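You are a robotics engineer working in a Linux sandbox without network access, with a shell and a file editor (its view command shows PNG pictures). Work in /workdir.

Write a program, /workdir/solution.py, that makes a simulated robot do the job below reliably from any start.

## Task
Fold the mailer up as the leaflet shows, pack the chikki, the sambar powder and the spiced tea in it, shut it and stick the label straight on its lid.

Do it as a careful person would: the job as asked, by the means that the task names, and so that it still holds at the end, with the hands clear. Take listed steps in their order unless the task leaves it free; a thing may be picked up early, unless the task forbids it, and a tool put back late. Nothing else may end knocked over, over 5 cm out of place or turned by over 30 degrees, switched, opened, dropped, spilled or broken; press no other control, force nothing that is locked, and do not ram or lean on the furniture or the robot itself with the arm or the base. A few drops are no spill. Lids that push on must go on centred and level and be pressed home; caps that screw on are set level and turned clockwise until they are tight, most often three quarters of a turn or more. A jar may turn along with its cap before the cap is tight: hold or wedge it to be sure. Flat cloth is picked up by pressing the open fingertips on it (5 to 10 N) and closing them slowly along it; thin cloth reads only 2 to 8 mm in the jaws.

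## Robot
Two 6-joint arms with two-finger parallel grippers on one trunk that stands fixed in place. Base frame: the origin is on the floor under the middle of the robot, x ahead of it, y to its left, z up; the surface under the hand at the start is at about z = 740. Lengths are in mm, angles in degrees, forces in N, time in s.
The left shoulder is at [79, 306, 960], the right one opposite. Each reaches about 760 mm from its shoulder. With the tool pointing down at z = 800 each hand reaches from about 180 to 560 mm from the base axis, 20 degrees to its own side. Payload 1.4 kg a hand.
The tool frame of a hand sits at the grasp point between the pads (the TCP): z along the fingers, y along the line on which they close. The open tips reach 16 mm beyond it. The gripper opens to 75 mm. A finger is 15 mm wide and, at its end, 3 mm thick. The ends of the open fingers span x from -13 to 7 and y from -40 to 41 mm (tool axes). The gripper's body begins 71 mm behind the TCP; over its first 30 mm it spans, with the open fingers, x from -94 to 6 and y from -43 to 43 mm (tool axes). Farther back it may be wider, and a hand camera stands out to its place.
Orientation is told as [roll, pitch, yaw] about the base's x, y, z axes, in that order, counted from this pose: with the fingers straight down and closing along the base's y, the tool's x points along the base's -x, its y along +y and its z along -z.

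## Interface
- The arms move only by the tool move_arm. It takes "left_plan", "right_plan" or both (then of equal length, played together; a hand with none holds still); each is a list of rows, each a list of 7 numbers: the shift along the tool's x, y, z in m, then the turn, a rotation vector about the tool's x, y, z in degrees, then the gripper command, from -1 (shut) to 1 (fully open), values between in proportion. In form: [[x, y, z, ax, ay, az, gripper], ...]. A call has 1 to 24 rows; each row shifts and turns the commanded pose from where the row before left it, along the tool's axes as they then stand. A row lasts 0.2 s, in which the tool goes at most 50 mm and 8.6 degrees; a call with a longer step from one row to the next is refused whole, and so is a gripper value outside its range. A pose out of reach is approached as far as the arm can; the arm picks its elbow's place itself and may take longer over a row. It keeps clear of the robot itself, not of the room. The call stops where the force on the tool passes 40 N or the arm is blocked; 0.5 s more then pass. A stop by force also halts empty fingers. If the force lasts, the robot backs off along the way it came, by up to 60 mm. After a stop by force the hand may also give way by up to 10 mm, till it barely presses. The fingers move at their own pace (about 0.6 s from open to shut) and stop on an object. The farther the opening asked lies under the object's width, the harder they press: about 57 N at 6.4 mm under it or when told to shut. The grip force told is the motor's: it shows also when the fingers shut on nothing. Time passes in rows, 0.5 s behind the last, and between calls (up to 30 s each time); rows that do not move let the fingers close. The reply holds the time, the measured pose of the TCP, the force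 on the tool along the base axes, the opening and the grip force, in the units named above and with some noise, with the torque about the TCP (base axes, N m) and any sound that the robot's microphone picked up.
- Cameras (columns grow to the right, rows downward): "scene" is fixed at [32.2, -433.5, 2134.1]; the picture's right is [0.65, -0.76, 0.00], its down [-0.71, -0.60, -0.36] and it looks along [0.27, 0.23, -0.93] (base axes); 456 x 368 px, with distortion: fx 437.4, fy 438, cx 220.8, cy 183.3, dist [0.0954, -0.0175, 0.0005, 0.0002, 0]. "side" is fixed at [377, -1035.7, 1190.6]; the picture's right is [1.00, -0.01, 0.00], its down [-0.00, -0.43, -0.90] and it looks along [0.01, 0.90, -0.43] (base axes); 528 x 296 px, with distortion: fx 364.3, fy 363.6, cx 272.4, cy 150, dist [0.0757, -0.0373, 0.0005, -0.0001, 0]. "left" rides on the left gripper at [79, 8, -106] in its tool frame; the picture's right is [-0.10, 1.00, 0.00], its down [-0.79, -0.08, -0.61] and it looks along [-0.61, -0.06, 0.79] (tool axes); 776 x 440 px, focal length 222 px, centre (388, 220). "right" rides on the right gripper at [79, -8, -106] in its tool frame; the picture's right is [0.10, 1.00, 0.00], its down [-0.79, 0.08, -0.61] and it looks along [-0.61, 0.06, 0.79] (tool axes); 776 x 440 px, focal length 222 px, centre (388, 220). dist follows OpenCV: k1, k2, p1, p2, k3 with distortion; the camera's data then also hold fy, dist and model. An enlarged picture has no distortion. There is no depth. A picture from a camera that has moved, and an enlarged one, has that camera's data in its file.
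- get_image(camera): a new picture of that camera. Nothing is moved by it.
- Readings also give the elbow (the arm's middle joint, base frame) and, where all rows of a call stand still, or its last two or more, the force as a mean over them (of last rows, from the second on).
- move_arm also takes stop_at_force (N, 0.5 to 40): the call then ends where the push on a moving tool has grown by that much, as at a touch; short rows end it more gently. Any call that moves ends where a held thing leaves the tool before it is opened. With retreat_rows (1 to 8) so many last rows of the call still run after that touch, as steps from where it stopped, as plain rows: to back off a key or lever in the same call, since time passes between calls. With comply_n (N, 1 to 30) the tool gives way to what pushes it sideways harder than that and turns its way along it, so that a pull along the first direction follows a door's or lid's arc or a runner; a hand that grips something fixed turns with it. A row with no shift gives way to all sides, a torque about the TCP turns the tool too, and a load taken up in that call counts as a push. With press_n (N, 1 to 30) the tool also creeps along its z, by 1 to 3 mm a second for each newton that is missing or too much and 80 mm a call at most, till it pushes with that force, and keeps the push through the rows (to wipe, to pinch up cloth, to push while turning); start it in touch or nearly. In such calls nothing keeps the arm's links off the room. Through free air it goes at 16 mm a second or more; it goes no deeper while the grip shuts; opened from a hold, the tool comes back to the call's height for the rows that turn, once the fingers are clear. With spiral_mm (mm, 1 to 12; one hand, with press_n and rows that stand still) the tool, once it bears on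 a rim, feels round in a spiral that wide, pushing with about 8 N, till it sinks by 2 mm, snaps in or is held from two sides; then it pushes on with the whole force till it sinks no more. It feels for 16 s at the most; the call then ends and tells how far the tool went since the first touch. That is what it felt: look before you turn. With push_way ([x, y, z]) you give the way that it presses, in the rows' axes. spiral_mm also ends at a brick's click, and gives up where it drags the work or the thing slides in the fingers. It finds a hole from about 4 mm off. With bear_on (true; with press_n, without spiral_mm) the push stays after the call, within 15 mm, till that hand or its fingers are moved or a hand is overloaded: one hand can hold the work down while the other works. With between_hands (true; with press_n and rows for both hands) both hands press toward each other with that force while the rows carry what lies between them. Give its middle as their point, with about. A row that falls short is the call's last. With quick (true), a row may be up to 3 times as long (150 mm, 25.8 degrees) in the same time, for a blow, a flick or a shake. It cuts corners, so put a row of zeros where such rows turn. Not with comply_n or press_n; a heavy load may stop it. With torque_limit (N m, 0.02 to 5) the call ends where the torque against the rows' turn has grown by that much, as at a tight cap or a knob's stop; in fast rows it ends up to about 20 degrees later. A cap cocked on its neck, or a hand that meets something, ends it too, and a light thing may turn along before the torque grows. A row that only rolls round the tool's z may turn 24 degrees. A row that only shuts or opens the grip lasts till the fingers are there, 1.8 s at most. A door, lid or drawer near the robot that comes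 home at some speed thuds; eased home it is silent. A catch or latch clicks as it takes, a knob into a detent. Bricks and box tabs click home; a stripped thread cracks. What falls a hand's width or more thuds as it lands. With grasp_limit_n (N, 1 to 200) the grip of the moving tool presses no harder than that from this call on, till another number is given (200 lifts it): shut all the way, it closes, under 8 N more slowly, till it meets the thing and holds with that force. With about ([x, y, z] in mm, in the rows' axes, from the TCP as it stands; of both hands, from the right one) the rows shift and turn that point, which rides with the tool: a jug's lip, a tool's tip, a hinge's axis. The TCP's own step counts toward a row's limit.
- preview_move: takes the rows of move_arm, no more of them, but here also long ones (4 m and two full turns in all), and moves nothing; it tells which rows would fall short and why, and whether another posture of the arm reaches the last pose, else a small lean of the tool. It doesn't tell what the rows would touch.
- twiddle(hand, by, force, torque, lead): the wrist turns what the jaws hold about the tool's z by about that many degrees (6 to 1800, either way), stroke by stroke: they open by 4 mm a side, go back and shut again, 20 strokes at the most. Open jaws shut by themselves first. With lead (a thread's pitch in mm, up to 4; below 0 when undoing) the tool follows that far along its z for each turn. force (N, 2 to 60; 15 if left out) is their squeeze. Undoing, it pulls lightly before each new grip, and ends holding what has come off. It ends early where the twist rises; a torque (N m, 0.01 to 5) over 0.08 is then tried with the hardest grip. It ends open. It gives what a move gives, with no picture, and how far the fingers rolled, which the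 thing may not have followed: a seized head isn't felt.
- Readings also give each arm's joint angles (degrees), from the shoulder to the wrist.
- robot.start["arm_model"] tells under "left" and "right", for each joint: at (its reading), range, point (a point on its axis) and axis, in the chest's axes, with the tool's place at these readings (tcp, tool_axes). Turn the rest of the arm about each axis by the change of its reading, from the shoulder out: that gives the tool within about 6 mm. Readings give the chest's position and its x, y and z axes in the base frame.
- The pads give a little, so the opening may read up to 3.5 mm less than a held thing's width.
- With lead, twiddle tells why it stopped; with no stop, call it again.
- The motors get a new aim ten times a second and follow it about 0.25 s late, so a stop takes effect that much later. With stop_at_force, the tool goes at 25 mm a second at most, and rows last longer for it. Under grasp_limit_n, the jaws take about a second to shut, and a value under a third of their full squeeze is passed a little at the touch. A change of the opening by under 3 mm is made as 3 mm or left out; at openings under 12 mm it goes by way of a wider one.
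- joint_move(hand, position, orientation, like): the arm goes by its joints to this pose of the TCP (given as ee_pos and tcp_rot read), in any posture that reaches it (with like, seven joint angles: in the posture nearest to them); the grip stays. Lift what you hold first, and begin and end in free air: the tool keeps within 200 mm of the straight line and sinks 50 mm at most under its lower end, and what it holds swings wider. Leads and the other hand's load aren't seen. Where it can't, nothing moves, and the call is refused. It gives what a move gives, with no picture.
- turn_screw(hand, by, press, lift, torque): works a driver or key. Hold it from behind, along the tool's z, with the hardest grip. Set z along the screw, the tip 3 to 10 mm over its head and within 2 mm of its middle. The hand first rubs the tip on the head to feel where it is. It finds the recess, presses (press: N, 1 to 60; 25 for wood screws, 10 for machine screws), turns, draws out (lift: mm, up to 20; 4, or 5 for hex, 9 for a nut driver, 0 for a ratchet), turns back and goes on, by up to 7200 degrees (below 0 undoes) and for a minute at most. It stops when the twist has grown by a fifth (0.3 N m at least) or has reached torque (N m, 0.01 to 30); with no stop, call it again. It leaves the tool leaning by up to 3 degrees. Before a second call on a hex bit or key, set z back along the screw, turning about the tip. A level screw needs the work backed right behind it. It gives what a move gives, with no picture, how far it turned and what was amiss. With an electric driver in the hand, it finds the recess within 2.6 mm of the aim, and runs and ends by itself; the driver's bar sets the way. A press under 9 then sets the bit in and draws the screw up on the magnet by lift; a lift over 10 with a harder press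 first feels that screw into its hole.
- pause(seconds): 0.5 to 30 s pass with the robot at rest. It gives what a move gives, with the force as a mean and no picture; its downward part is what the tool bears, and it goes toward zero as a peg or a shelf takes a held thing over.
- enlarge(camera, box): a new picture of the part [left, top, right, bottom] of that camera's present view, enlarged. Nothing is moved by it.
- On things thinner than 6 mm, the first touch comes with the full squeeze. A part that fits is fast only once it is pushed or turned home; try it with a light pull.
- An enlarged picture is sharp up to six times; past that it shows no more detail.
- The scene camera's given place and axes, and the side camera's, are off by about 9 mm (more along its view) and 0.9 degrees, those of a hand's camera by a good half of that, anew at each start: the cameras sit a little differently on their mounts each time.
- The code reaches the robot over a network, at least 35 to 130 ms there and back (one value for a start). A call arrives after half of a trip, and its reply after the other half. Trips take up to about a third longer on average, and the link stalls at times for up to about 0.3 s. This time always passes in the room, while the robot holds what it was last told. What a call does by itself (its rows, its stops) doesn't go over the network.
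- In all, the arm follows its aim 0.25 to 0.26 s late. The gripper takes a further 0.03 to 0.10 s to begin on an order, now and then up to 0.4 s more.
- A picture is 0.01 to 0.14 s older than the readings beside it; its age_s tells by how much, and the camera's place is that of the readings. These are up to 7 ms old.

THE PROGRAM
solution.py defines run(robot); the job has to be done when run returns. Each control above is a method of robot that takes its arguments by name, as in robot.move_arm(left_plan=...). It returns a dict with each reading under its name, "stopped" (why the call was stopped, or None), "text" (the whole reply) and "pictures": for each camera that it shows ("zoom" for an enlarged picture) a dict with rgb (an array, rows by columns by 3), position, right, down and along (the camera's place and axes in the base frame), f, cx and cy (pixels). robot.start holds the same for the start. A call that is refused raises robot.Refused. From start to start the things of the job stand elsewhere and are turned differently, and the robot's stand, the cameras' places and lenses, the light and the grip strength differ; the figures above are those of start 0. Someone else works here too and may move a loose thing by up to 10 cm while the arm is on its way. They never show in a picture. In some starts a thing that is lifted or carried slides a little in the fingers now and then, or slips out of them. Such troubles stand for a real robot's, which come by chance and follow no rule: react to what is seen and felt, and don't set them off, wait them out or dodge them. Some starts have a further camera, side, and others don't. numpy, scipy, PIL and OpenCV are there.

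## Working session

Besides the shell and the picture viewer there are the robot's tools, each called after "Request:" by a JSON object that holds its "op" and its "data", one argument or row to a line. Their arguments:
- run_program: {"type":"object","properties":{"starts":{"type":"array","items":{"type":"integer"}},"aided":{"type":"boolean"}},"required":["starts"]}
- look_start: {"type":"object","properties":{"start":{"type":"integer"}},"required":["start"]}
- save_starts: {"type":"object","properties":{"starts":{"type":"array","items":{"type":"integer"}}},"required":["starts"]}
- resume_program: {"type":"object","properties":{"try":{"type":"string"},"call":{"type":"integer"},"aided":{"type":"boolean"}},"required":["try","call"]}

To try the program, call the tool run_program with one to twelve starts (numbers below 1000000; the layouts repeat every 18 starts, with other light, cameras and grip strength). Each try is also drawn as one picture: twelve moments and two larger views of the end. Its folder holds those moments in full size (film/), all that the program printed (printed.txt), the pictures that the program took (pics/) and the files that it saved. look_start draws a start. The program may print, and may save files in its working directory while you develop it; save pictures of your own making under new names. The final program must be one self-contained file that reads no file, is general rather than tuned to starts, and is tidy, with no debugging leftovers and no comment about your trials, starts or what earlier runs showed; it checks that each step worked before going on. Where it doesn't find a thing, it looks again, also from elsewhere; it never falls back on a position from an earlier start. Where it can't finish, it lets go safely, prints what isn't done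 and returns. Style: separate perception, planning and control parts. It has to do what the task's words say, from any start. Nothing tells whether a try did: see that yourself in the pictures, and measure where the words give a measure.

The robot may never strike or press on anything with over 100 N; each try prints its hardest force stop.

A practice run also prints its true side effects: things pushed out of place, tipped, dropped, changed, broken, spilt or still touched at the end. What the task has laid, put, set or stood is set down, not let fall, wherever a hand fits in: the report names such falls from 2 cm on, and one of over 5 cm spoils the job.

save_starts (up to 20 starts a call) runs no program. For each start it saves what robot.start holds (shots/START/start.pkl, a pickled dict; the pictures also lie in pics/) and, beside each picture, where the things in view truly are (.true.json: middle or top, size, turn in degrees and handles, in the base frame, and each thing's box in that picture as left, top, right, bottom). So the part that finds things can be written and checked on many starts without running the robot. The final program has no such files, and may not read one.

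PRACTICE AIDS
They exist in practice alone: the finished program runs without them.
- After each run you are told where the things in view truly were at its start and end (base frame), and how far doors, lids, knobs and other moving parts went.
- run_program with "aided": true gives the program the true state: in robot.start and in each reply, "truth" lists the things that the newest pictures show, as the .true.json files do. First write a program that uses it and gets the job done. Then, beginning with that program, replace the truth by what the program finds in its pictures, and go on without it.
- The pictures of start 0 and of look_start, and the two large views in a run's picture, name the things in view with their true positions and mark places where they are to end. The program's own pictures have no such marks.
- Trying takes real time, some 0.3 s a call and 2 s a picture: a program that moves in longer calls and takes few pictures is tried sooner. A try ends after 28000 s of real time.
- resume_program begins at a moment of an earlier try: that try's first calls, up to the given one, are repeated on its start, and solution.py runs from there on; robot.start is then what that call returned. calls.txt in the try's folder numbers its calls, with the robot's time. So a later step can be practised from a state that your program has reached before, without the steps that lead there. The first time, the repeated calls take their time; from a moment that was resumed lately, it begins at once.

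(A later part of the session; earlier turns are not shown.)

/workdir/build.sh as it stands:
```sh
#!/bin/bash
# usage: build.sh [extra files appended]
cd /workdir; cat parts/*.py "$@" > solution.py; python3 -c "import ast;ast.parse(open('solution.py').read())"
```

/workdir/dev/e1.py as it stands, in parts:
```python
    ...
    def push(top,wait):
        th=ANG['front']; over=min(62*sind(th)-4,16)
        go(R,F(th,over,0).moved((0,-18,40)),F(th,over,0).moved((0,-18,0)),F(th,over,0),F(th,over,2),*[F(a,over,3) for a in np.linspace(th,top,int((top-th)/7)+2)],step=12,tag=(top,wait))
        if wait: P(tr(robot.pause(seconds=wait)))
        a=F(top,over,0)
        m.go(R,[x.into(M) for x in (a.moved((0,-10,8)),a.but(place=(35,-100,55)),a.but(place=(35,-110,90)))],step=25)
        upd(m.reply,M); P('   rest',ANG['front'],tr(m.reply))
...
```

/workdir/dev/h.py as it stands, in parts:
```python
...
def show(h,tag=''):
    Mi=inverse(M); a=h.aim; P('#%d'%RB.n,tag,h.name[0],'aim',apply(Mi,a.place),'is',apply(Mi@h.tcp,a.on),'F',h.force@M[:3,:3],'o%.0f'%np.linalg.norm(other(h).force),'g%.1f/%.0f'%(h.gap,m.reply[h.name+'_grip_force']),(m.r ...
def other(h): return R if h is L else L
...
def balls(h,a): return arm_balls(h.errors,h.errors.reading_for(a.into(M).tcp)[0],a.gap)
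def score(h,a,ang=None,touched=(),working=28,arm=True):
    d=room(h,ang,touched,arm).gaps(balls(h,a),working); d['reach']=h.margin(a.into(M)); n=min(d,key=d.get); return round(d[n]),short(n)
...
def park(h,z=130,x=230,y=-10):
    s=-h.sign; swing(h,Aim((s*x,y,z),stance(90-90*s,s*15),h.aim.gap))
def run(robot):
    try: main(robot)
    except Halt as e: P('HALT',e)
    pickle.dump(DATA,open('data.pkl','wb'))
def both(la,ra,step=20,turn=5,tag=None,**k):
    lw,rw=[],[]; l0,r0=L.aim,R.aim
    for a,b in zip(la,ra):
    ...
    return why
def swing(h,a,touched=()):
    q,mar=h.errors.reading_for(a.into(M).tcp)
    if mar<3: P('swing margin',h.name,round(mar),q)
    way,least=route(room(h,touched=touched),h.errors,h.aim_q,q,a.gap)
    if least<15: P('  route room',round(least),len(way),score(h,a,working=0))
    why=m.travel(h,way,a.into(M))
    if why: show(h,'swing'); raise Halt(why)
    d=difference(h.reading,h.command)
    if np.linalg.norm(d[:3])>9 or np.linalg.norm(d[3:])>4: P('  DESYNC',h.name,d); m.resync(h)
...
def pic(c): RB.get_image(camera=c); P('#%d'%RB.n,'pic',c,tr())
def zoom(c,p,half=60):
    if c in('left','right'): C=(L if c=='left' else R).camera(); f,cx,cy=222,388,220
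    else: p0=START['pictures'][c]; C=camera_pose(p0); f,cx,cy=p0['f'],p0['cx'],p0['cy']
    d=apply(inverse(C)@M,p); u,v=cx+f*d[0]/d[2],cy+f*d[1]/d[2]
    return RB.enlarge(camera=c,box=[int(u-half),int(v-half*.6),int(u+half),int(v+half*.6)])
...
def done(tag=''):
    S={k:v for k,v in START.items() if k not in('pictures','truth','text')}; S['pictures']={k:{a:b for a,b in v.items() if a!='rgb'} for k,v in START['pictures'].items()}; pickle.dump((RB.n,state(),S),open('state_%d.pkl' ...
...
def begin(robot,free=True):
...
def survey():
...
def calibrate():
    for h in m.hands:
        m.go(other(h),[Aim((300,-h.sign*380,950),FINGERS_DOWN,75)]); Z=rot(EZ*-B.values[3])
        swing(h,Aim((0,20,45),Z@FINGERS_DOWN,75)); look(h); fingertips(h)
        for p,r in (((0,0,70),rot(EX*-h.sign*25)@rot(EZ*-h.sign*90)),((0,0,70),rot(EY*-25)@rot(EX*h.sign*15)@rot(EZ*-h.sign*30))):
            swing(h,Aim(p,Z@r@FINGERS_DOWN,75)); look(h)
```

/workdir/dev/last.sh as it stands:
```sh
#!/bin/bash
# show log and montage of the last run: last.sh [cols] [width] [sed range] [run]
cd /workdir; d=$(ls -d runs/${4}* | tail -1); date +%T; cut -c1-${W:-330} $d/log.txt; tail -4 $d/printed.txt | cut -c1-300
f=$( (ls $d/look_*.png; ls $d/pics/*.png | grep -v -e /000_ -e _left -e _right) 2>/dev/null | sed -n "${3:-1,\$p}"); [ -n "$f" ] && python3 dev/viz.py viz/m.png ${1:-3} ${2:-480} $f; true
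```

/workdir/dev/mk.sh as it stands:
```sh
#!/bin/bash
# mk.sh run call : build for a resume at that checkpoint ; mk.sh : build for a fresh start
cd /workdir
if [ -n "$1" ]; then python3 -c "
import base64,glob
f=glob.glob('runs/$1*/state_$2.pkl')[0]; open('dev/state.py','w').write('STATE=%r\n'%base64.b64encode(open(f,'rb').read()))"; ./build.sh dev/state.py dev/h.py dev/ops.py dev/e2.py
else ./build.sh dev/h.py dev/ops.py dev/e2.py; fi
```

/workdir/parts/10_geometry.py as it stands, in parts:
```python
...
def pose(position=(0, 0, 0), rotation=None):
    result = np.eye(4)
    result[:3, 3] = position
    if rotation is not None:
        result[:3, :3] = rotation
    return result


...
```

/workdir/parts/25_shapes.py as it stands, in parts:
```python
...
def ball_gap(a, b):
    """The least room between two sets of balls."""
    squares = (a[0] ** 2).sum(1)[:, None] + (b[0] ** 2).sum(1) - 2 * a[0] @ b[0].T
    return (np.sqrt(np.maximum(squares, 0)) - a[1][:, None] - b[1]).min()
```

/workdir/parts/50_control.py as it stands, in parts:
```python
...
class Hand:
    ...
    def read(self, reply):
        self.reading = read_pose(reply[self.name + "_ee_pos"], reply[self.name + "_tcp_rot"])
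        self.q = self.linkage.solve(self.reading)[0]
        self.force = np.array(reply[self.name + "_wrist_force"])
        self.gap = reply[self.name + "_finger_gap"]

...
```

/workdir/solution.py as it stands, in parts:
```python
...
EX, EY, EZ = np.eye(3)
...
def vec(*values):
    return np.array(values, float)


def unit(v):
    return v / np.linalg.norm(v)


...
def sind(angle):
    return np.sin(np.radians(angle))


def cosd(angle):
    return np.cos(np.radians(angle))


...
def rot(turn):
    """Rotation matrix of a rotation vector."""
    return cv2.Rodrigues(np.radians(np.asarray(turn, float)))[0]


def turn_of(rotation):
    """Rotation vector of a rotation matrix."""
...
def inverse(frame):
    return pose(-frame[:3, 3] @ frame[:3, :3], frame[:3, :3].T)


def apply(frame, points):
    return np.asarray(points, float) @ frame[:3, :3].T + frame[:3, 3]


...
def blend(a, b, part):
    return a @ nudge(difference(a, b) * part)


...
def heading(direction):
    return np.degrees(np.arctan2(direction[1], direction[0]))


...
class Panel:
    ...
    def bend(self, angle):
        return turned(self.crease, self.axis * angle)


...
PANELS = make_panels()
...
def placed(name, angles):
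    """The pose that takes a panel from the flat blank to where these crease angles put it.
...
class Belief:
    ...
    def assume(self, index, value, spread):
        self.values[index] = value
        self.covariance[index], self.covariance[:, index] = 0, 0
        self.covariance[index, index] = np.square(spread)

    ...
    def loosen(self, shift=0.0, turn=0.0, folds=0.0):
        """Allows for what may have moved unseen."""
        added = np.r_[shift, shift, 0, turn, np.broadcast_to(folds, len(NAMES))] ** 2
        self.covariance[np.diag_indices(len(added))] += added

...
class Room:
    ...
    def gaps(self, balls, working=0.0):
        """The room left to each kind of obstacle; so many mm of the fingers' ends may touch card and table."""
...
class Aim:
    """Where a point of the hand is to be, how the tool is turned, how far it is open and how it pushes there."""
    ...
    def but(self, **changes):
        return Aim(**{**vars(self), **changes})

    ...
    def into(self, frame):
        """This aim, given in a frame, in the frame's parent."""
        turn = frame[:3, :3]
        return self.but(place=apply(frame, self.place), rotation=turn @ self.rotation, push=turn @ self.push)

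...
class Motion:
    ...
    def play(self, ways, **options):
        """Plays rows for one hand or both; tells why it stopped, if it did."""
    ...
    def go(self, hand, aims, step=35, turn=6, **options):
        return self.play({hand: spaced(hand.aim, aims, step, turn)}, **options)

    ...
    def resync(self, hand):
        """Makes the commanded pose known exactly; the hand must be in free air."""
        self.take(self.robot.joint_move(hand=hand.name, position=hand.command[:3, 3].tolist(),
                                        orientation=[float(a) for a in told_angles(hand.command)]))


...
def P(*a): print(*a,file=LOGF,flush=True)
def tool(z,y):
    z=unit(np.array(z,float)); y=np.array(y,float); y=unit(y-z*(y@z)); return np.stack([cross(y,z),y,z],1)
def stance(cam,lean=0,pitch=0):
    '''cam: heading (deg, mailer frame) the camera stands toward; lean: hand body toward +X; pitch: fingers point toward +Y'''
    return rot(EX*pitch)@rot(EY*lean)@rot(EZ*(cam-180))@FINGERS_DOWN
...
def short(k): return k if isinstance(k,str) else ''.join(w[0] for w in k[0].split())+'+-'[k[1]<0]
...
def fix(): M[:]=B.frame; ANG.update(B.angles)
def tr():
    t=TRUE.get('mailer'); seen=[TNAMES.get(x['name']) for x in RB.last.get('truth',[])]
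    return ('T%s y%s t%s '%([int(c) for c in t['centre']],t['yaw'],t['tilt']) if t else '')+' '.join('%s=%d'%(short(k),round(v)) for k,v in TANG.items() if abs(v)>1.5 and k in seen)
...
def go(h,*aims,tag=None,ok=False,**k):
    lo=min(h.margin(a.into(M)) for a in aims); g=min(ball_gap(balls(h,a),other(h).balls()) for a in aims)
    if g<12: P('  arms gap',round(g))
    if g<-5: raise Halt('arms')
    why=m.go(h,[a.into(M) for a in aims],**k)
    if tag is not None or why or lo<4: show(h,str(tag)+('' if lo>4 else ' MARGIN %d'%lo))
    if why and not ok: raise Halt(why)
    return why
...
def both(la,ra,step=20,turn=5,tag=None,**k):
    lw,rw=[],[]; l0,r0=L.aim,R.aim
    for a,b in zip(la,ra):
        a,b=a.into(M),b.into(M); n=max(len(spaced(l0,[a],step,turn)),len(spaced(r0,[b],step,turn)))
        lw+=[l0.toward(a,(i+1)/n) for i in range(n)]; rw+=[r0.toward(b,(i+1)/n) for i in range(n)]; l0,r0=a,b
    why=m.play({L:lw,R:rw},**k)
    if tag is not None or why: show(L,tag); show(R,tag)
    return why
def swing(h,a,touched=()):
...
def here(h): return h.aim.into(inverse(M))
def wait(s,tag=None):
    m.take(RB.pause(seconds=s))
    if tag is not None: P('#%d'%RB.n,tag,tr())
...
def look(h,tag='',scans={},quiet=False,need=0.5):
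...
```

```bash
cd /workdir && cat > dev/ops.py <<'EOF'
def moved(shift=6,turn=1.5,**k): B.loosen(shift,turn)
def expect(d):
    for k,(v,s) in d.items(): B.expect(k,v,s)
    fix()
class Track:
    def __init__(s,h): s.h,s.off=h,np.zeros(3)
    def __call__(s,*aims,tag=None,gain=0.8,**k):
        h=s.h; why=go(h,*[a.moved(s.off) for a in aims],**k)
        e=apply(inverse(M)@h.tcp,aims[-1].on)-aims[-1].place; s.off=(s.off-gain*e).clip(-30,30); s.e=e
        if tag is not None: P('#%d'%RB.n,tag,h.name[0],'err',e,'rot',turn_of((inverse(M)@h.tcp)[:3,:3]@aims[-1].rotation.T),'off',s.off,'F',h.force@M[:3,:3],'g%.1f'%h.gap,tr())
        return why
def shove(goal,N=3):
    G=inverse(M)@goal; A={};C={}
    for h in m.hands:
        s=-h.sign; e=1 if apply(G,(s*155,0,0))[1]<0 else -1
        C[h]=Aim((s*156,e*64,0),stance(90+90*h.sign,s*5),0,(0,0,16)); A[h]=C[h].moved((s*12,e*12,0))
        swing(h,A[h].moved((0,0,50)))
    both(*[[A[h].moved((0,0,8)),A[h].moved((0,0,0)),A[h].but(push=(0,0,-N))] for h in m.hands],step=10)
    n=int(np.linalg.norm(G[:3,3])/10+abs(turn_of(G[:3,:3])[2])/4)+1
    ways=[]
    for h in m.hands:
        w=[A[h]]+[C[h].into(blend(np.eye(4),G,i/n)) for i in range(n+1)]
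        d=[unit(b.place-a.place) for a,b in zip(w,w[1:])]; d.append(d[-1])
        ways.append([a.but(push=vec(0,0,-N)+0.5*N*e) for a,e in zip(w,d)])
    both(*ways)
    both(*[[w[-1].but(push=(0,0,0)).moved((0,0,3)),w[-1].but(push=(0,0,0)).moved((0,0,70))] for w in ways])
    B.assume([0,1,3],[*goal[:2,3],heading(goal[:,0])],[10,10,3]); fix(); look(L,'shoved')
def clamp(h,name,along,width,inset,flip,press=19,top=40,lim=14,hold=2,lat=6):
    p=PANELS[name]; parent=np.eye(4); span=width-inset
    R0=rot(p.axis*-3)@tool((0,0,-1),-p.out*flip); A0=p.crease+p.axis*along+p.out*inset+EZ*1.5
    def aim(th,g,cmd,force,dz=0,on=1,lat=0):
        a=Aim(A0,rot(p.axis*th)@R0,cmd,(0,flip*g/2,16)); o=vec(0,flip*g/2*on,16)
        return a.but(on=o,place=apply(a.tcp,o),push=-EZ*force-p.out*lat).moved((0,0,dz))
    g=min(span+7,75); tip=lambda s:apply(inverse(M)@h.tcp,(0,s*flip*h.gap/2,16)); gf=lambda:'g%.1f/%.0f'%(h.gap,m.reply[h.name+'_grip_force'])
    swing(h,aim(0,g,g,0,30)); look(h,'clamp',quiet=True); T=Track(h); T(aim(0,g,g,0,10),gain=0.7); T.off[2]=0
    T(aim(0,g,g,0,0),aim(0,g,g,6,0,0),aim(0,g,g,press,0,0.55),step=4,gain=0)
    c=span-14; o=['A%.1f,z%.1f'%((tip(1)-p.crease)@p.out,tip(1)[2])]
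    m.play({h:[aim(0,span,c,press,0,0.6).moved(T.off).into(M)]*6},grasp_limit_n=lim)
    o+=[gf(),'B%.1f,z%.1f'%((tip(-1)-p.crease)@p.out-width,tip(-1)[2])]; sp=h.gap
    why=go(h,aim(0,sp,c,press,0,0.8,lat=lat),*[aim(t,sp,c,press,lat=lat) for t in np.linspace(0,top,int(top/3)+2)[1:]],ok=True); o+=[gf(),tr()]
    wait(hold); r=0.5*(top-10)+9; gg=min(h.gap+10,75)
    go(h,aim(r,sp,c,press,lat=lat/2),aim(r,sp,gg,press*.7),aim(r,sp,gg,6),aim(r,sp,gg,0,8),aim(0,sp,gg,0,60),step=20,turn=6,ok=True,grasp_limit_n=200)
    P(short(name),h.name[0],*o); moved(); r=0.42*(top-7); expect({name:(r*0.7,7)})
    if name=='back': expect({'base':(r*0.7,8)})
    m.resync(h); look(h,'clamped')
def hold(h,x,y,N=17,lean=40,gap=75):
    s=-h.sign; a=Aim((x,y,3),stance(90-90*s,s*lean),gap,(7,0,16))
    swing(h,a.moved((0,0,30))); go(h,a.moved((0,0,10))); go(h,a.moved((0,0,0)),a.but(push=(0,0,-N)),step=4)
def unhold(h,up=40):
    a=here(h).but(push=(0,0,0)); go(h,a.moved((0,0,2)),a.moved((0,0,up)))
def crease_len(name): return {'front':190,'back':190,'lid':174,'flap':165}.get(name) or {'front ear':58,'back ear':58,'wing':106,'outer':120,'top':113,'inner':112}[name[0]]
def moment(th,L): return np.sign(th)*2.2*L*np.radians(min(abs(th),0.343*abs(th)+7))
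def pad_aim(name,along,width,Rt,flip,gaps,ang=None):
    """pad of finger on side -flip pushes the edge, then its tip the face"""
    p=PANELS[name]; parent=placed(p.parent,ang or ANG); Rp=parent[:3,:3].T@Rt; k=2.2*crease_len(name)*np.pi/180
    def at_(th,over,H=0,load=1,out=0,dz=0):
        gap=gaps(th) if callable(gaps) else gaps
        Bn=p.bend(th); d=Bn[:3,:3]@p.out; n=Bn[:3,2]; edge=apply(Bn,p.crease+p.axis*along+p.out*width-EZ*1.5)
        z=Rp[:,2]; z2=unit(z-p.axis*(z@p.axis))
        if z2@n<0: tip=edge+z*over/(z@z2); rad=width
        else: tip=edge-d*over; rad=width-over
        f=n*load*k*(0.343*th+7)/rad-d*H
        return Aim(tip+p.out*out+EZ*dz,Rp,gap,(0,-flip*gap/2,16),f).into(parent)
    return at_
def face(name,spot,way,flip,gap,ang,off=0):
    """fingertips at spot (flat blank), pointing along heading `way` in the panel's plane"""
    Rt=tool((cosd(way),sind(way),0),EZ*flip)
    return Aim((*spot,1.5+off),Rt,gap,(0,0,16)).into(placed(name,ang))
def wing_aim(s,spot):
    nm=('wing',s)
    def a(back,lid,fold,lam,gap=0,load=1,axial=4,out=0,off=0):
        ang={'back':back,'lid':lid,nm:fold}; way=90+s*(90+lam)
        r=face(nm,(s*spot[0]-out*cosd(way),spot[1]-out*sind(way)),way,s,gap,ang,off)
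        Bk=placed('back',ang)[:3,:3]; V=(moment(back,190)-moment(lid,174))/62.7+0.4
        return r.but(push=load*(V*Bk[:,2]-axial*Bk[:,1]))
    return a
def deep_hold(h,x,N=16,lean=22):
    s=-h.sign; Rt=stance(90-90*s,s*lean)
    def a(y,z,g,n=0): return Aim((x+s*z*sind(lean)/cosd(lean),y,3+z),Rt,g,(7,0,16),(0,0,-n))
    swing(h,a(-45,115,75)); go(h,a(-45,40,75),step=30); go(h,a(-50,8,75),a(-52,0,75,3),step=8)
    go(h,a(-57,0,30,3),a(-59,0,0,3),a(-59,0,0,3),a(-59,0,0,3),a(-59,0,0,N),step=15,tag='deep'); moved(); expect({'base':(0,1)}); return a
def deep_off(h):
    x=here(h).but(push=(0,0,0)); go(h,x,x.but(gap=25).moved((0,0,1)),x.but(gap=25).moved((0,0,3)),x.but(gap=25).moved(-x.rotation[:,2]*90),ok=True)
EOF
sed -n '/^def push_front/,/^def /p' runs/038_start10/solution.py
```

```text
def push_front(tops):
    hold(L,-15,85,17,40)
    Rt=stance(0,30,10); flip=1 if Rt[1,1]>0 else -1
    a=pad_aim('front',-10,62.3,Rt,flip,lambda t:np.interp(t,(45,100),(75,25))); th=ANG['front']; ov=62*sind(th)
    swing(R,a(th,ov,0,0,14,50).moved((40,0,0))); go(R,a(th,ov,0,0,12,10)); go(R,a(th,ov,0,0,12,0),a(th,ov,0,0,12,0).but(push=(0,0,-2)),step=5,tag='down')
    go(R,a(th,ov,3,0,0,0).but(push=(0,3,-2)),a(th,ov,5,0.3),step=4,tag='edge')
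    H=lambda t:np.interp(t,(10,30,60,90),(6,4,1,0)); O=lambda t:np.interp(t,(50,90),(ov,18))
    for t0,t1 in ((th,30),(30,60),(60,100)):
        go(R,*[a(t,O(t),H(t)) for t in np.linspace(t0,t1,int((t1-t0)/5)+2)],tag=t1)
    for top in tops:
        go(R,*[a(t,18,0) for t in np.linspace(100,top,6)],tag=top); wait(6); show(R)
        if top==tops[0]: pic('side'); pic('right')
        go(R,*[a(t,18,0,(t-90)/(top-90)) for t in np.linspace(top,90,5)],a(80,18,0,0)); wait(1,'rest')
    go(R,a(80,18,0,0,0,50)); unhold(L); park(L,y=0)
def main(robot):
```

```bash
cd /workdir && sed -i 's/return Aim(tip+p.out\*out+EZ\*dz,Rp,gap,(0,-flip\*gap\/2,16),f)/return Aim(tip+p.out*out+EZ*dz,Rp,gap,(5,-flip*gap\/2,16),f)/' dev/ops.py && cat >> dev/ops.py <<'EOF'
def push_front(top=146):
    hold(L,-20,85,17,40)
    Rt=stance(0,30,10); flip=1 if Rt[1,1]>0 else -1
    a=pad_aim('front',-15,62.3,Rt,flip,lambda t:np.interp(t,(45,100),(75,25))); th=ANG['front']; ov=62*sind(th)
    swing(R,a(th,ov,0,0,14,40)); moved(3,1); look(R,'front'); T=Track(R)
    T(a(th,ov,0,0,12,10)); T(a(th,ov,0,0,12,0),a(th,ov,0,0,12,0).but(push=(0,0,-2)),step=5,gain=0)
    T(a(th,ov,3,0,0,0).but(push=(0,3,-2)),a(th,ov,5,0.3),step=4,tag='edge',gain=0)
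    H=lambda t:np.interp(t,(10,30,60,90),(6,4,1,0)); O=lambda t:np.interp(t,(50,90),(ov,18))
    ts=[th,30,50,70,90,108,124,136,top,top]
    for t0,t1 in zip(ts,ts[1:]):
        T(*[a(t,O(t),H(t)) for t in np.linspace(t0,t1,5)[1:]],tag=t1,gain=0.6)
    expect({'front':(top,5),('front ear',1):(-25,10),('front ear',-1):(-25,10)}); look(R,'over'); wait(5); show(R)
    go(R,*[a(t,18,0,(t-90)/(top-90)).moved(T.off*(t-90)/(top-90)) for t in np.linspace(top,90,5)],a(80,18,0,0),a(80,18,0,0,0,50))
    expect({'front':(87,5),('front ear',1):(-12,8),('front ear',-1):(-12,8)}); unhold(L); look(R,'front done')
EOF
cat > dev/e2.py <<'EOF'
def main(robot):
    begin(robot); survey(); calibrate(); done('calibrated')
    shove(pose((360,0,740),rot(EZ*-87))); done('shoved')
    clamp(R,('inner',1),0,61.4,3,1); park(R)
    clamp(L,('inner',-1),0,61.4,3,-1); park(L)
    clamp(R,'front',-50,62.3,3,-1,top=38,lat=7); park(R,y=-100); done('clamped')
    push_front(); park(R,y=-60); done('front')
    clamp(L,'back',-112,60,2,-1,top=45,lat=7,hold=4); park(L,x=260,y=100); done('back')
EOF
dev/mk.sh
```

```text
(no output)
```

Request:
{"op": "run_program", "data": {
  "starts": [10],
  "aided": true
}}

```text
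start 10: the program crashed; ended at 36 s after 22 calls; force stops 0; side effects: none; picture: runs/043_start10/film.png
truly, at the start (base frame, mm): mailer middle [391.0, -20.0, 741.0], turned -73.0 degrees; chikki middle [373.0, -516.0, 749.0], turned -139.0 degrees; mailer inside top [395.0, -19.0, 743.0], turned -73.0 degrees; sambar powder middle [370.0, 331.0, 751.0], turned 179.0 degrees; spiced tea middle [294.0, -304.0, 751.0], turned -154.0 degrees; label middle [545.0, -311.0, 815.0], turned -74.0 degrees; mailer right front ear middle [341.0, -162.0, 741.0], turned to -0.0 degrees (shut 90.0, open 0.0); mailer right wall top middle [439.0, -178.0, 741.0], turned to 0.0 degrees (shut 90.0, open 0.0); mailer right inner wall middle [449.0, -210.0, 741.0], turned to 0.0 degrees (shut 90.0, open 0.0); mailer right outer wall middle [429.0, -144.0, 741.0], turned to -0.0 degrees (shut 90.0, open 0.0); mailer left inner wall middle [333.0, 170.0, 741.0], turned to 0.0 degrees (shut 90.0, open 0.0); mailer front wall middle [304.0, -46.0, 741.0], turned to 0.0 degrees (shut 90.0, open 0.0); mailer left wall top middle [343.0, 138.0, 741.0], turned to 0.0 degrees (shut 90.0, open 0.0); mailer right back ear middle [511.0, -110.0, 741.0], turned to 0.0 degrees (shut 90.0, open 0.0); label feeder middle [581.0, -300.0, 777.0], turned -74.0 degrees; mailer left outer wall middle [353.0, 104.0, 741.0], turned to -0.0 degrees (shut 90.0, open 0.0)
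truly, at the end (base frame, mm): mailer middle [391.0, -20.0, 741.0], turned -73.0 degrees; chikki middle [373.0, -516.0, 749.0], turned -139.0 degrees; mailer inside top [395.0, -19.0, 743.0], turned -73.0 degrees; sambar powder middle [370.0, 331.0, 751.0], turned 179.0 degrees; spiced tea middle [294.0, -304.0, 751.0], turned -154.0 degrees; label middle [545.0, -311.0, 815.0], turned -74.0 degrees; mailer front wall middle [304.0, -46.0, 741.0], turned to 0.0 degrees (shut 90.0, open 0.0); mailer back wall middle [478.0, 6.0, 741.0], turned to -0.0 degrees (shut 90.0, open 0.0); mailer left outer wall middle [353.0, 104.0, 741.0], turned to -0.0 degrees (shut 90.0, open 0.0); mailer right outer wall middle [429.0, -144.0, 741.0], turned to -0.0 degrees (shut 90.0, open 0.0); mailer left front ear middle [270.0, 70.0, 741.0], turned to -0.0 degrees (shut 90.0, open 0.0); mailer left back ear middle [441.0, 122.0, 741.0], turned to 0.0 degrees (shut 90.0, open 0.0); mailer right front ear middle [341.0, -162.0, 741.0], turned to -0.0 degrees (shut 90.0, open 0.0); mailer left wall top middle [343.0, 138.0, 741.0], turned to 0.0 degrees (shut 90.0, open 0.0); mailer right back ear middle [511.0, -110.0, 741.0], turned to 0.0 degrees (shut 90.0, open 0.0); mailer right wall top middle [439.0, -178.0, 741.0], turned to 0.0 degrees (shut 90.0, open 0.0)
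truly, parts that move: mailer right front ear turns from 90 (shut) to 0 (open) degrees: -0 at the start, -0 to -0 on the way, -0 at the end; mailer right wall top turns from 90 (shut) to 0 (open) degrees: 0 at the start, 0 to 0 on the way, 0 at the end; mailer right inner wall turns from 90 (shut) to 0 (open) degrees: 0 at the start, 0 to 0 on the way, 0 at the end; mailer right outer wall turns from 90 (shut) to 0 (open) degrees: -0 at the start, -0 to -0 on the way, -0 at the end; mailer left inner wall turns from 90 (shut) to 0 (open) degrees: 0 at the start, 0 to 0 on the way, 0 at the end; mailer front wall turns from 90 (shut) to 0 (open) degrees: 0 at the start, 0 to 0 on the way, 0 at the end; mailer left wall top turns from 90 (shut) to 0 (open) degrees: 0 at the start, 0 to 0 on the way, 0 at the end; mailer right back ear turns from 90 (shut) to 0 (open) degrees: 0 at the start, 0 to 0 on the way, 0 at the end
Traceback (most recent call last):
  File "solution.py", line 1006, in run
    try: main(robot)
         ~~~~^^^^^^^
  File "solution.py", line 1210, in main
    shove(pose((360,0,740),rot(EZ*-87))); done('shoved')
    ~~~~~^^^^^^^^^^^^^^^^^^^^^^^^^^^^^^^
  File "solution.py", line 1127, in shove
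    swing(h,A[h].moved((0,0,50)))
    ~~~~~^^^^^^^^^^^^^^^^^^^^^^^^
  File "solution.py", line 1025, in swing
    if np.linalg.norm(d[:3])>9 or np.linalg.norm(d[3:])>4: P('  DESYNC',h.name,d); m.resync(h)
                                                                                   ~~~~~~~~^^^
  File "solution.py", line 954, in resync
    self.take(self.robot.joint_move(hand=hand.name, position=hand.command[:3, 3].tolist(),
              ~~~~~~~~~~~~~~~~~~~~~^^^^^^^^^^^^^^^^^^^^^^^^^^^^^^^^^^^^^^^^^^^^^^^^^^^^^^^
  File "solution.py", line 975, in f
    s.n+=1; r=getattr(s.r,k)(**a); s.last=r; upd(r); return r
              ~~~~~~~~~~~~~~^^^^^
Refused: it found no way there; nothing moved
```

```bash
cd /workdir && dev/last.sh 3 600 '10,21p'
```

```text
10:27:37
located (np.float64(400.0), np.float64(4.0), np.int64(-68))
survey (np.float64(0.6629694758444687), 438) E[408.9 -10.9 738.4 -68.9]  T[391, -20, 741] y-73.0 t0 
survey (np.float64(0.7368974811330471), 402) E[399.3 -19.3 737.8 -71. ]  T[391, -20, 741] y-73.0 t0 
#6 look  l q0.87/255 d [-11.7   7.8  -6.2] E[399.9 -22.  737.1 -73.1]  T[391, -20, 741] y-73.0 t0 
tips left [13.1 -6.4 -6.  -7.1]
#9 look  l q0.87/158 d [-1.4  1.3 -1.2] E[398.3 -23.2 739.5 -73.1]  T[391, -20, 741] y-73.0 t0 
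#11 look  l q0.86/221 d [-0.5  0.5 -1.2] E[398.2 -23.3 739.4 -73.2]  T[391, -20, 741] y-73.0 t0 
#14 look  r q0.93/244 d [ 2.  -2.1 -3.1] E[399.6 -21.6 738.9 -73. ]  T[391, -20, 741] y-73.0 t0 
tips right [-12.5  47.6 -30.3  39.3]
#17 look  r q0.90/234 d [ 1.1 -0.6 -1. ] E[395.3 -24.  739.  -73.6]  T[391, -20, 741] y-73.0 t0 
#19 look  r q0.90/280 d [-0.2 -0.2 -0. ] E[395.3 -24.  739.  -73.6]  T[391, -20, 741] y-73.0 t0 
== #19 calibrated E[395.3 -24.  739.  -73.6] 
  route room 7 4 (-43, 'other arm')
  DESYNC left [-138.9  -79.6 -125.7   -4.8  -37.5   20.8]
           ~~~~~~~~~~~~^^
Refused: it found no way there; nothing moved
```

```bash
cd /workdir && python3 - <<'EOF'
s=open('dev/h.py').read()
s=s.replace('''    if mar<3: P('swing margin',h.name,round(mar),q)
''','''    if mar<3: P('swing margin',h.name,round(mar),q)
    o=other(h)
    if ball_gap(balls(h,a),o.balls())<40 and not o.aim.push.any() and not keep: park(o)
''').replace("def swing(h,a,touched=()):","def swing(h,a,touched=(),keep=False):").replace("stance(90-90*s,s*15),h.aim.gap))","stance(90-90*s,s*15),h.aim.gap),keep=True)")
s=s.replace("    except Halt as e: P('HALT',e)\n","    except Halt as e: P('HALT',e)\n    except Exception:\n        import traceback; P(traceback.format_exc()[-900:])\n")
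open('dev/h.py','w').write(s)
EOF
dev/mk.sh 043 19; sed -i "s/    begin(robot); survey(); calibrate(); done('calibrated')/    begin(robot)/" dev/e2.py; dev/mk.sh 043 19
```

```text
(no output)
```

Request:
{"op": "resume_program", "data": {
  "try": "043_start10",
  "call": 19,
  "aided": true
}}

```text
start 10: the program ran to its end; ended at 177 s after 76 calls; force stops 1, the hardest at 40 N; side effects: none; picture: runs/044_start10/film.png
truly, at the start (base frame, mm): mailer middle [391.0, -20.0, 741.0], turned -73.0 degrees; chikki middle [373.0, -516.0, 749.0], turned -139.0 degrees; mailer inside top [395.0, -19.0, 743.0], turned -73.0 degrees; sambar powder middle [370.0, 331.0, 751.0], turned 179.0 degrees; spiced tea middle [294.0, -304.0, 751.0], turned -154.0 degrees; label middle [545.0, -311.0, 815.0], turned -74.0 degrees; mailer right front ear middle [341.0, -162.0, 741.0], turned to -0.0 degrees (shut 90.0, open 0.0); mailer right wall top middle [439.0, -178.0, 741.0], turned to 0.0 degrees (shut 90.0, open 0.0); mailer right inner wall middle [449.0, -210.0, 741.0], turned to 0.0 degrees (shut 90.0, open 0.0); mailer right outer wall middle [429.0, -144.0, 741.0], turned to -0.0 degrees (shut 90.0, open 0.0); mailer left inner wall middle [333.0, 170.0, 741.0], turned to 0.0 degrees (shut 90.0, open 0.0); mailer front wall middle [304.0, -46.0, 741.0], turned to 0.0 degrees (shut 90.0, open 0.0); mailer left wall top middle [343.0, 138.0, 741.0], turned to 0.0 degrees (shut 90.0, open 0.0); mailer right back ear middle [511.0, -110.0, 741.0], turned to 0.0 degrees (shut 90.0, open 0.0); label feeder middle [581.0, -300.0, 777.0], turned -74.0 degrees; mailer left outer wall middle [353.0, 104.0, 741.0], turned to -0.0 degrees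 (shut 90.0, open 0.0)
truly, at the end (base frame, mm): mailer middle [366.0, 8.0, 760.0], turned -87.0 degrees; chikki middle [373.0, -516.0, 749.0], turned -139.0 degrees; mailer inside top [370.0, 9.0, 760.0], turned -87.0 degrees; sambar powder middle [370.0, 331.0, 751.0], turned 179.0 degrees; spiced tea middle [294.0, -304.0, 751.0], turned -154.0 degrees; label middle [545.0, -311.0, 815.0], turned -74.0 degrees; mailer right inner wall middle [378.0, -190.0, 767.0], turned to 13.8 degrees (shut 90.0, open 0.0); mailer right front ear middle [319.0, -115.0, 809.0], turned to -6.2 degrees (shut 90.0, open 0.0); mailer right wall top middle [374.0, -156.0, 760.0], turned to -0.9 degrees (shut 90.0, open 0.0); mailer left inner wall middle [358.0, 206.0, 767.0], turned to 13.9 degrees (shut 90.0, open 0.0); mailer right outer wall middle [372.0, -122.0, 760.0], turned to 0.1 degrees (shut 90.0, open 0.0); mailer left wall top middle [358.0, 173.0, 760.0], turned to -0.0 degrees (shut 90.0, open 0.0); mailer left back ear middle [446.0, 134.0, 742.0], turned to 0.0 degrees (shut 90.0, open 0.0); mailer left outer wall middle [359.0, 138.0, 760.0], turned to 0.0 degrees (shut 90.0, open 0.0); mailer left front ear middle [307.0, 127.0, 809.0], turned to -6.2 degrees (shut 90.0, open 0.0); mailer left lid wing middle [537.0, 127.0, 742.0], turned to 0.3 degrees (shut 90.0, open 0.0)
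truly, parts that move: mailer right front ear turns from 90 (shut) to 0 (open) degrees: -0 at the start, -17.6 to 0.2 on the way, -6.2 at the end; mailer right wall top turns from 90 (shut) to 0 (open) degrees: 0 at the start, -1.1 to 0.8 on the way, -0.9 at the end; mailer right inner wall turns from 90 (shut) to 0 (open) degrees: 0 at the start, 0 to 38.4 on the way, 13.8 at the end; mailer right outer wall turns from 90 (shut) to 0 (open) degrees: -0 at the start, -0.1 to 0.8 on the way, 0.1 at the end; mailer left inner wall turns from 90 (shut) to 0 (open) degrees: 0 at the start, 0 to 39.5 on the way, 13.9 at the end; mailer front wall turns from 90 (shut) to 0 (open) degrees: 0 at the start, 0 to 142.7 on the way, 84.3 at the end; mailer left wall top turns from 90 (shut) to 0 (open) degrees: 0 at the start, -1.4 to 0.5 on the way, -0 at the end; mailer right back ear turns from 90 (shut) to 0 (open) degrees: 0 at the start, 0 to 0.1 on the way, 0.1 at the end
```

```bash
cd /workdir && dev/last.sh 3 600 '3,14p'
```

```text
10:33:02
#28 look shoved l q0.88/281 d [-1.3 -0.8  0.1] E[361.7  -2.  739.  -86.6]  T[356, 1, 742] y-86.0 t0 
== #28 shoved E[361.7  -2.  739.  -86.6] 
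#36 None r aim [185.8  -3.7  35.5] is [185.8  -3.7  35.5] F [ 0.3  0.7 -0.5] o1 g44.8/0 stopped in row 3 (right hand): the force on the tool passed its limit at 40 N (the reading T[356, 5, 742] y-86.0 t0 i+=14
i+ r A4.7,z0.8 g56.0/13 B1.4,z-1.0 g55.6/12 T[356, -2, 742] y-86.0 t0 i+=38
#38 look clamped r q0.84/98 d [ 4.   1.1 -0.5] E[360.1   0.6 739.4 -86.9] i+=12 T[356, 5, 742] y-86.0 t0 i+=14
i- l A4.9,z1.1 g56.3/16 B1.4,z-0.8 g55.6/12 T[355, 13, 742] y-87.0 t0 i+=13 i-=40
#49 look clamped l q0.83/279 d [-3.4 -0.6 -0.4] E[359.1   2.7 740.  -86.9] i+=12 i-=13 T[355, 7, 742] y-87.0 t0 i+=14 i-=14
front r A4.5,z1.0 g58.8/15 B1.9,z-1.2 g57.4/15 T[354, 7, 741] y-87.0 t0 front=37 i+=14 i-=14
#60 look clamped r q0.92/216 d [ 0.4 -6.6 -0.2] E[364.    4.1 740.1 -87. ] front=10 i+=12 i-=13 T[361, 8, 742] y-87.0 t0 front=12 i+=14 i-=14
== #61 clamped E[364.    4.1 740.1 -87. ] front=10 i+=12 i-=13
#66 look front r q0.85/165 d [-0.6 -0.8 -0.3] E[364.5   3.2 740.1 -87. ] front=11 i+=12 i-=13 T[361, 8, 741] y-87.0 t0 front=12
#69 edge r err [1.8 3.6 0.7] rot [ 0.3 -0.6 -0.4] off [-2.2  2.   1.2] F [ 3.1 -8.7  1.6] g74.9 T[361, 8, 741] y-87.0 t0 front=12
#70 30 r err [ 1.7  2.4 -0.8] rot [-0.2 -0.8 -0.2] off [-3.2  0.6  1.6] F [ 0.1 -3.8 -2.1] g74.9 T[361, 8, 742] y-87.0 t1 front=28
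#71 50 r err [ 1.8 -5.6 -4.4] rot [-1.1 -1.3  0.2] off [-4.3  4.   4.2] F [ 0.2 -4.4 -1.3] g70.3 T[362, 8, 745] y-87.0 t3 front=35 back=3
#72 70 r err [  4.1 -11.9  -1.9] rot [-3.3 -1.7  0.3] off [-6.7 11.1  5.4] F [ 2.7 -7.4  0.5] g52.1 T[362, 8, 743] y-87.0 t2 front=53 back=2
#73 90 r err [-4.2 21.   6.6] rot [ 1.5 -0.3 -0.9] off [-4.2 -1.5  1.4] F [ 4.2 -8.4  1.4] g34.6 T[362, 8, 743] y-87.0 t2 front=108 back=2
#74 108 r err [-4.1 15.6  4.9] rot [ 3.3  0.  -0.9] off [ -1.8 -10.9  -1.5] F [ 0.6 -6.1  0.8] g26.2 T[362, 8, 743] y-87.0 t1 front=118
#75 124 r err [-4.  10.1  3.7] rot [ 4.4  0.5 -1.1] off [  0.6 -17.   -3.7] F [-0.2 -3.1  3. ] g26.2 T[362, 8, 741] y-87.0 t0 front=127
#76 136 r err [-3.6  7.7  4.2] rot [ 4.8  1.  -0.8] off [  2.8 -21.6  -6.2] F [ 2.1 -7.4  6.2] g26.2 T[362, 8, 741] y-87.0 t0 front=135
#77 146 r err [-3.4  5.2  6.4] rot [ 5.6  1.6 -0.9] off [  4.8 -24.7 -10. ] F [ 3.2 -6.3 10.5] g26.2 T[362, 8, 741] y-87.0 t0 front=140 fe-=-9 fe+=-9
#78 146 r err [-3.7  5.7  4. ] rot [ 6.7  2.2 -1. ] off [  7.1 -28.1 -12.4] F [ 2.1 -2.8  9.9] g25.9 T[362, 8, 741] y-87.0 t0 front=143 fe-=-17 fe+=-17
#79 look over r q0.87/161 d [-0.7 -1.3  2. ] E[364.2   2.7 739.3 -87. ] front=143 fe+=-18 i+=12 fe-=-22 i-=13 T[362, 8, 741] y-87.0 t0 front=143 fe-=-17 fe+=-17
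#80  r aim [ 19.2 -49.   19.7] is [ 10.6 -18.7  33.7] F [ 1.4 -1.5  8.6] o18 g25.9/0  T[362, 8, 741] y-87.0 t0 front=143 fe-=-18 fe+=-18
#83 look front done r q0.87/193 d [ 1.6  0.9 -0.6] E[363.8   2.7 739.2 -87. ] front=82 fe+=-9 i+=12 fe-=-12 i-=13 T[362, 8, 742] y-87.0 t0 front=84 fe-=-6 fe+=-6
== #84 front E[363.8   2.7 739.2 -87. ] front=82 fe+=-9 i+=12 fe-=-12 i-=13
back l A2.0,z0.7 g57.0/16 B-0.0,z-1.9 g55.6/9 T[362, 8, 742] y-87.0 t0 back=42 fe-=-6 be-=8 fe+=-6 i+=14 i-=14
#94 look clamped l q0.80/241 d [ 1.3 -1.5 -0.1] E[366.    3.7 739.2 -87.3] base=19 front=81 back=18 fe+=-9 i+=12 fe-=-7 i-=14 T[366, 8, 760] y-87.0 t18 back=18 fe-=-6 fe+=-6 i+=14 i-=14
== #95 back E[366.    3.7 739.2 -87.3] base=19 front=81 back=18 fe+=-9 i+=12 fe-=-7 i-=14
```

```bash
cd /workdir && cat >> dev/ops.py <<'EOF'
def wing_pass(h,lam,path,fold,end,hold=5):
    s=-h.sign; nm=('wing',s); a=wing_aim(s,(102,153))
    def ready():
        b,l,w=ANG['back'],ANG['lid'],ANG[nm]; Lid=placed('lid',ANG)
        return b,l,a(b,l,fold,lam,32,0).moved(-Lid[:3,2]*(fold-w)/6.3),Lid[:3,:3]@vec(s*cosd(lam),sind(lam),0)*55
    b,l,o,out=ready(); P('score',score(h,o.moved(out+EZ*10)),score(h,o,touched=[nm]),[score(h,a(*p,lam),{**ANG,'back':p[0],'lid':p[1],nm:p[2]},[nm]) for p in path])
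    swing(h,o.moved(out+EZ*10),keep=True); B.loosen(0,0,[0,1,4,3]+[1]*13); look(h,'wing'); b,l,o,out=ready(); T=Track(h)
    T(o.moved(out*0.8)); T(o,tag='in'); look(h,'in')
    T(*[a(b,l,fold,lam,0,0)]*3,tag='shut',gain=0); path=[(b,l,fold)]+path
    for t0,t1 in zip(path,path[1:]):
        T(*[a(*p,lam) for p in np.linspace(t0,t1,5)[1:]],tag=t1,gain=0.6)
    for i in range(2): T(*[a(*t1,lam)]*8,tag='hold',gain=0.6)
    zoom('side',(0,30,60),90); wait(hold-3); show(h); off=T.off
    go(h,*[a(*p[:3],lam,0,p[3]).moved(off*p[3]) for p in np.linspace((*t1,1),(*end,0),8)[1:]],tag='return')
    go(h,a(*end,lam,30,0),a(*end,lam,30,0),a(*end,lam,30,0,out=50),tag='off',ok=True)
    moved(3,1); expect({'back':(end[0],8),'lid':(end[1],8),nm:(end[2],8)}); look(h,'passed')
EOF
cat > dev/e2.py <<'EOF'
def main(robot):
    begin(robot)
    deep_hold(R,-15); look(R,'held'); done('held')
    wing_pass(L,0,[(35,-12,42),(55,-25,42),(80,-35,38),(105,-45,30)],38,(62,-22,15)); done('pass1')
    wing_pass(L,25,[(85,-35,25),(110,-45,20),(128,-52,10),(143,-55,0)],25,(87,-29,8),7)
    deep_off(R); pic('side'); done()
EOF
dev/mk.sh 044 95
```

```text
(no output)
```

Request:
{"op": "resume_program", "data": {
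  "try": "044_start10",
  "call": 95,
  "aided": true
}}

```text
start 10: the program ran to its end; ended at 241 s after 43 calls; force stops 1, the hardest at 40 N; side effects: none; picture: runs/045_start10/film.png
truly, at the start (base frame, mm): mailer middle [391.0, -20.0, 741.0], turned -73.0 degrees; chikki middle [373.0, -516.0, 749.0], turned -139.0 degrees; mailer inside top [395.0, -19.0, 743.0], turned -73.0 degrees; sambar powder middle [370.0, 331.0, 751.0], turned 179.0 degrees; spiced tea middle [294.0, -304.0, 751.0], turned -154.0 degrees; label middle [545.0, -311.0, 815.0], turned -74.0 degrees; mailer right front ear middle [341.0, -162.0, 741.0], turned to -0.0 degrees (shut 90.0, open 0.0); mailer right wall top middle [439.0, -178.0, 741.0], turned to 0.0 degrees (shut 90.0, open 0.0); mailer right inner wall middle [449.0, -210.0, 741.0], turned to 0.0 degrees (shut 90.0, open 0.0); mailer right outer wall middle [429.0, -144.0, 741.0], turned to -0.0 degrees (shut 90.0, open 0.0); mailer left inner wall middle [333.0, 170.0, 741.0], turned to 0.0 degrees (shut 90.0, open 0.0); mailer front wall middle [304.0, -46.0, 741.0], turned to 0.0 degrees (shut 90.0, open 0.0); mailer left wall top middle [343.0, 138.0, 741.0], turned to 0.0 degrees (shut 90.0, open 0.0); mailer right back ear middle [511.0, -110.0, 741.0], turned to 0.0 degrees (shut 90.0, open 0.0); label feeder middle [581.0, -300.0, 777.0], turned -74.0 degrees; mailer left outer wall middle [353.0, 104.0, 741.0], turned to -0.0 degrees (shut 90.0, open 0.0)
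truly, at the end (base frame, mm): mailer middle [359.0, 8.0, 741.0], turned -87.0 degrees; chikki middle [373.0, -516.0, 749.0], turned -139.0 degrees; mailer inside top [363.0, 8.0, 743.0], turned -87.0 degrees; sambar powder middle [370.0, 331.0, 751.0], turned 179.0 degrees; spiced tea middle [294.0, -304.0, 751.0], turned -154.0 degrees; label middle [545.0, -311.0, 815.0], turned -74.0 degrees; mailer left lid wing middle [465.0, 123.0, 849.0], turned to 9.9 degrees (shut 90.0, open 0.0); mailer front wall middle [297.0, 5.0, 773.0], turned to 84.3 degrees (shut 90.0, open 0.0); mailer left back ear middle [422.0, 132.0, 770.0], turned to -0.9 degrees (shut 90.0, open 0.0); mailer right front ear middle [300.0, -116.0, 771.0], turned to -6.1 degrees (shut 90.0, open 0.0); mailer back wall middle [427.0, 11.0, 772.0], turned to 73.6 degrees (shut 90.0, open 0.0); mailer left inner wall middle [350.0, 206.0, 749.0], turned to 14.1 degrees (shut 90.0, open 0.0); mailer left wall top middle [352.0, 172.0, 742.0], turned to -0.0 degrees (shut 90.0, open 0.0); mailer left outer wall middle [353.0, 138.0, 742.0], turned to 0.2 degrees (shut 90.0, open 0.0); mailer left front ear middle [289.0, 126.0, 771.0], turned to -6.1 degrees (shut 90.0, open 0.0); mailer lid middle [473.0, 13.0, 846.0], turned to -23.2 degrees (shut 90.0, open 0.0)
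truly, parts that move: mailer right front ear turns from 90 (shut) to 0 (open) degrees: -0 at the start, -17.6 to 0.2 on the way, -6.1 at the end; mailer right wall top turns from 90 (shut) to 0 (open) degrees: 0 at the start, -1.1 to 0.8 on the way, -0.8 at the end; mailer right inner wall turns from 90 (shut) to 0 (open) degrees: 0 at the start, 0 to 38.4 on the way, 13.8 at the end; mailer right outer wall turns from 90 (shut) to 0 (open) degrees: -0 at the start, -0.1 to 0.8 on the way, 0.4 at the end; mailer left inner wall turns from 90 (shut) to 0 (open) degrees: 0 at the start, 0 to 39.5 on the way, 14.1 at the end; mailer front wall turns from 90 (shut) to 0 (open) degrees: 0 at the start, 0 to 142.7 on the way, 84.3 at the end; mailer left wall top turns from 90 (shut) to 0 (open) degrees: 0 at the start, -1.4 to 0.5 on the way, -0 at the end; mailer right back ear turns from 90 (shut) to 0 (open) degrees: 0 at the start, 0 to 0.1 on the way, 0.1 at the end
```

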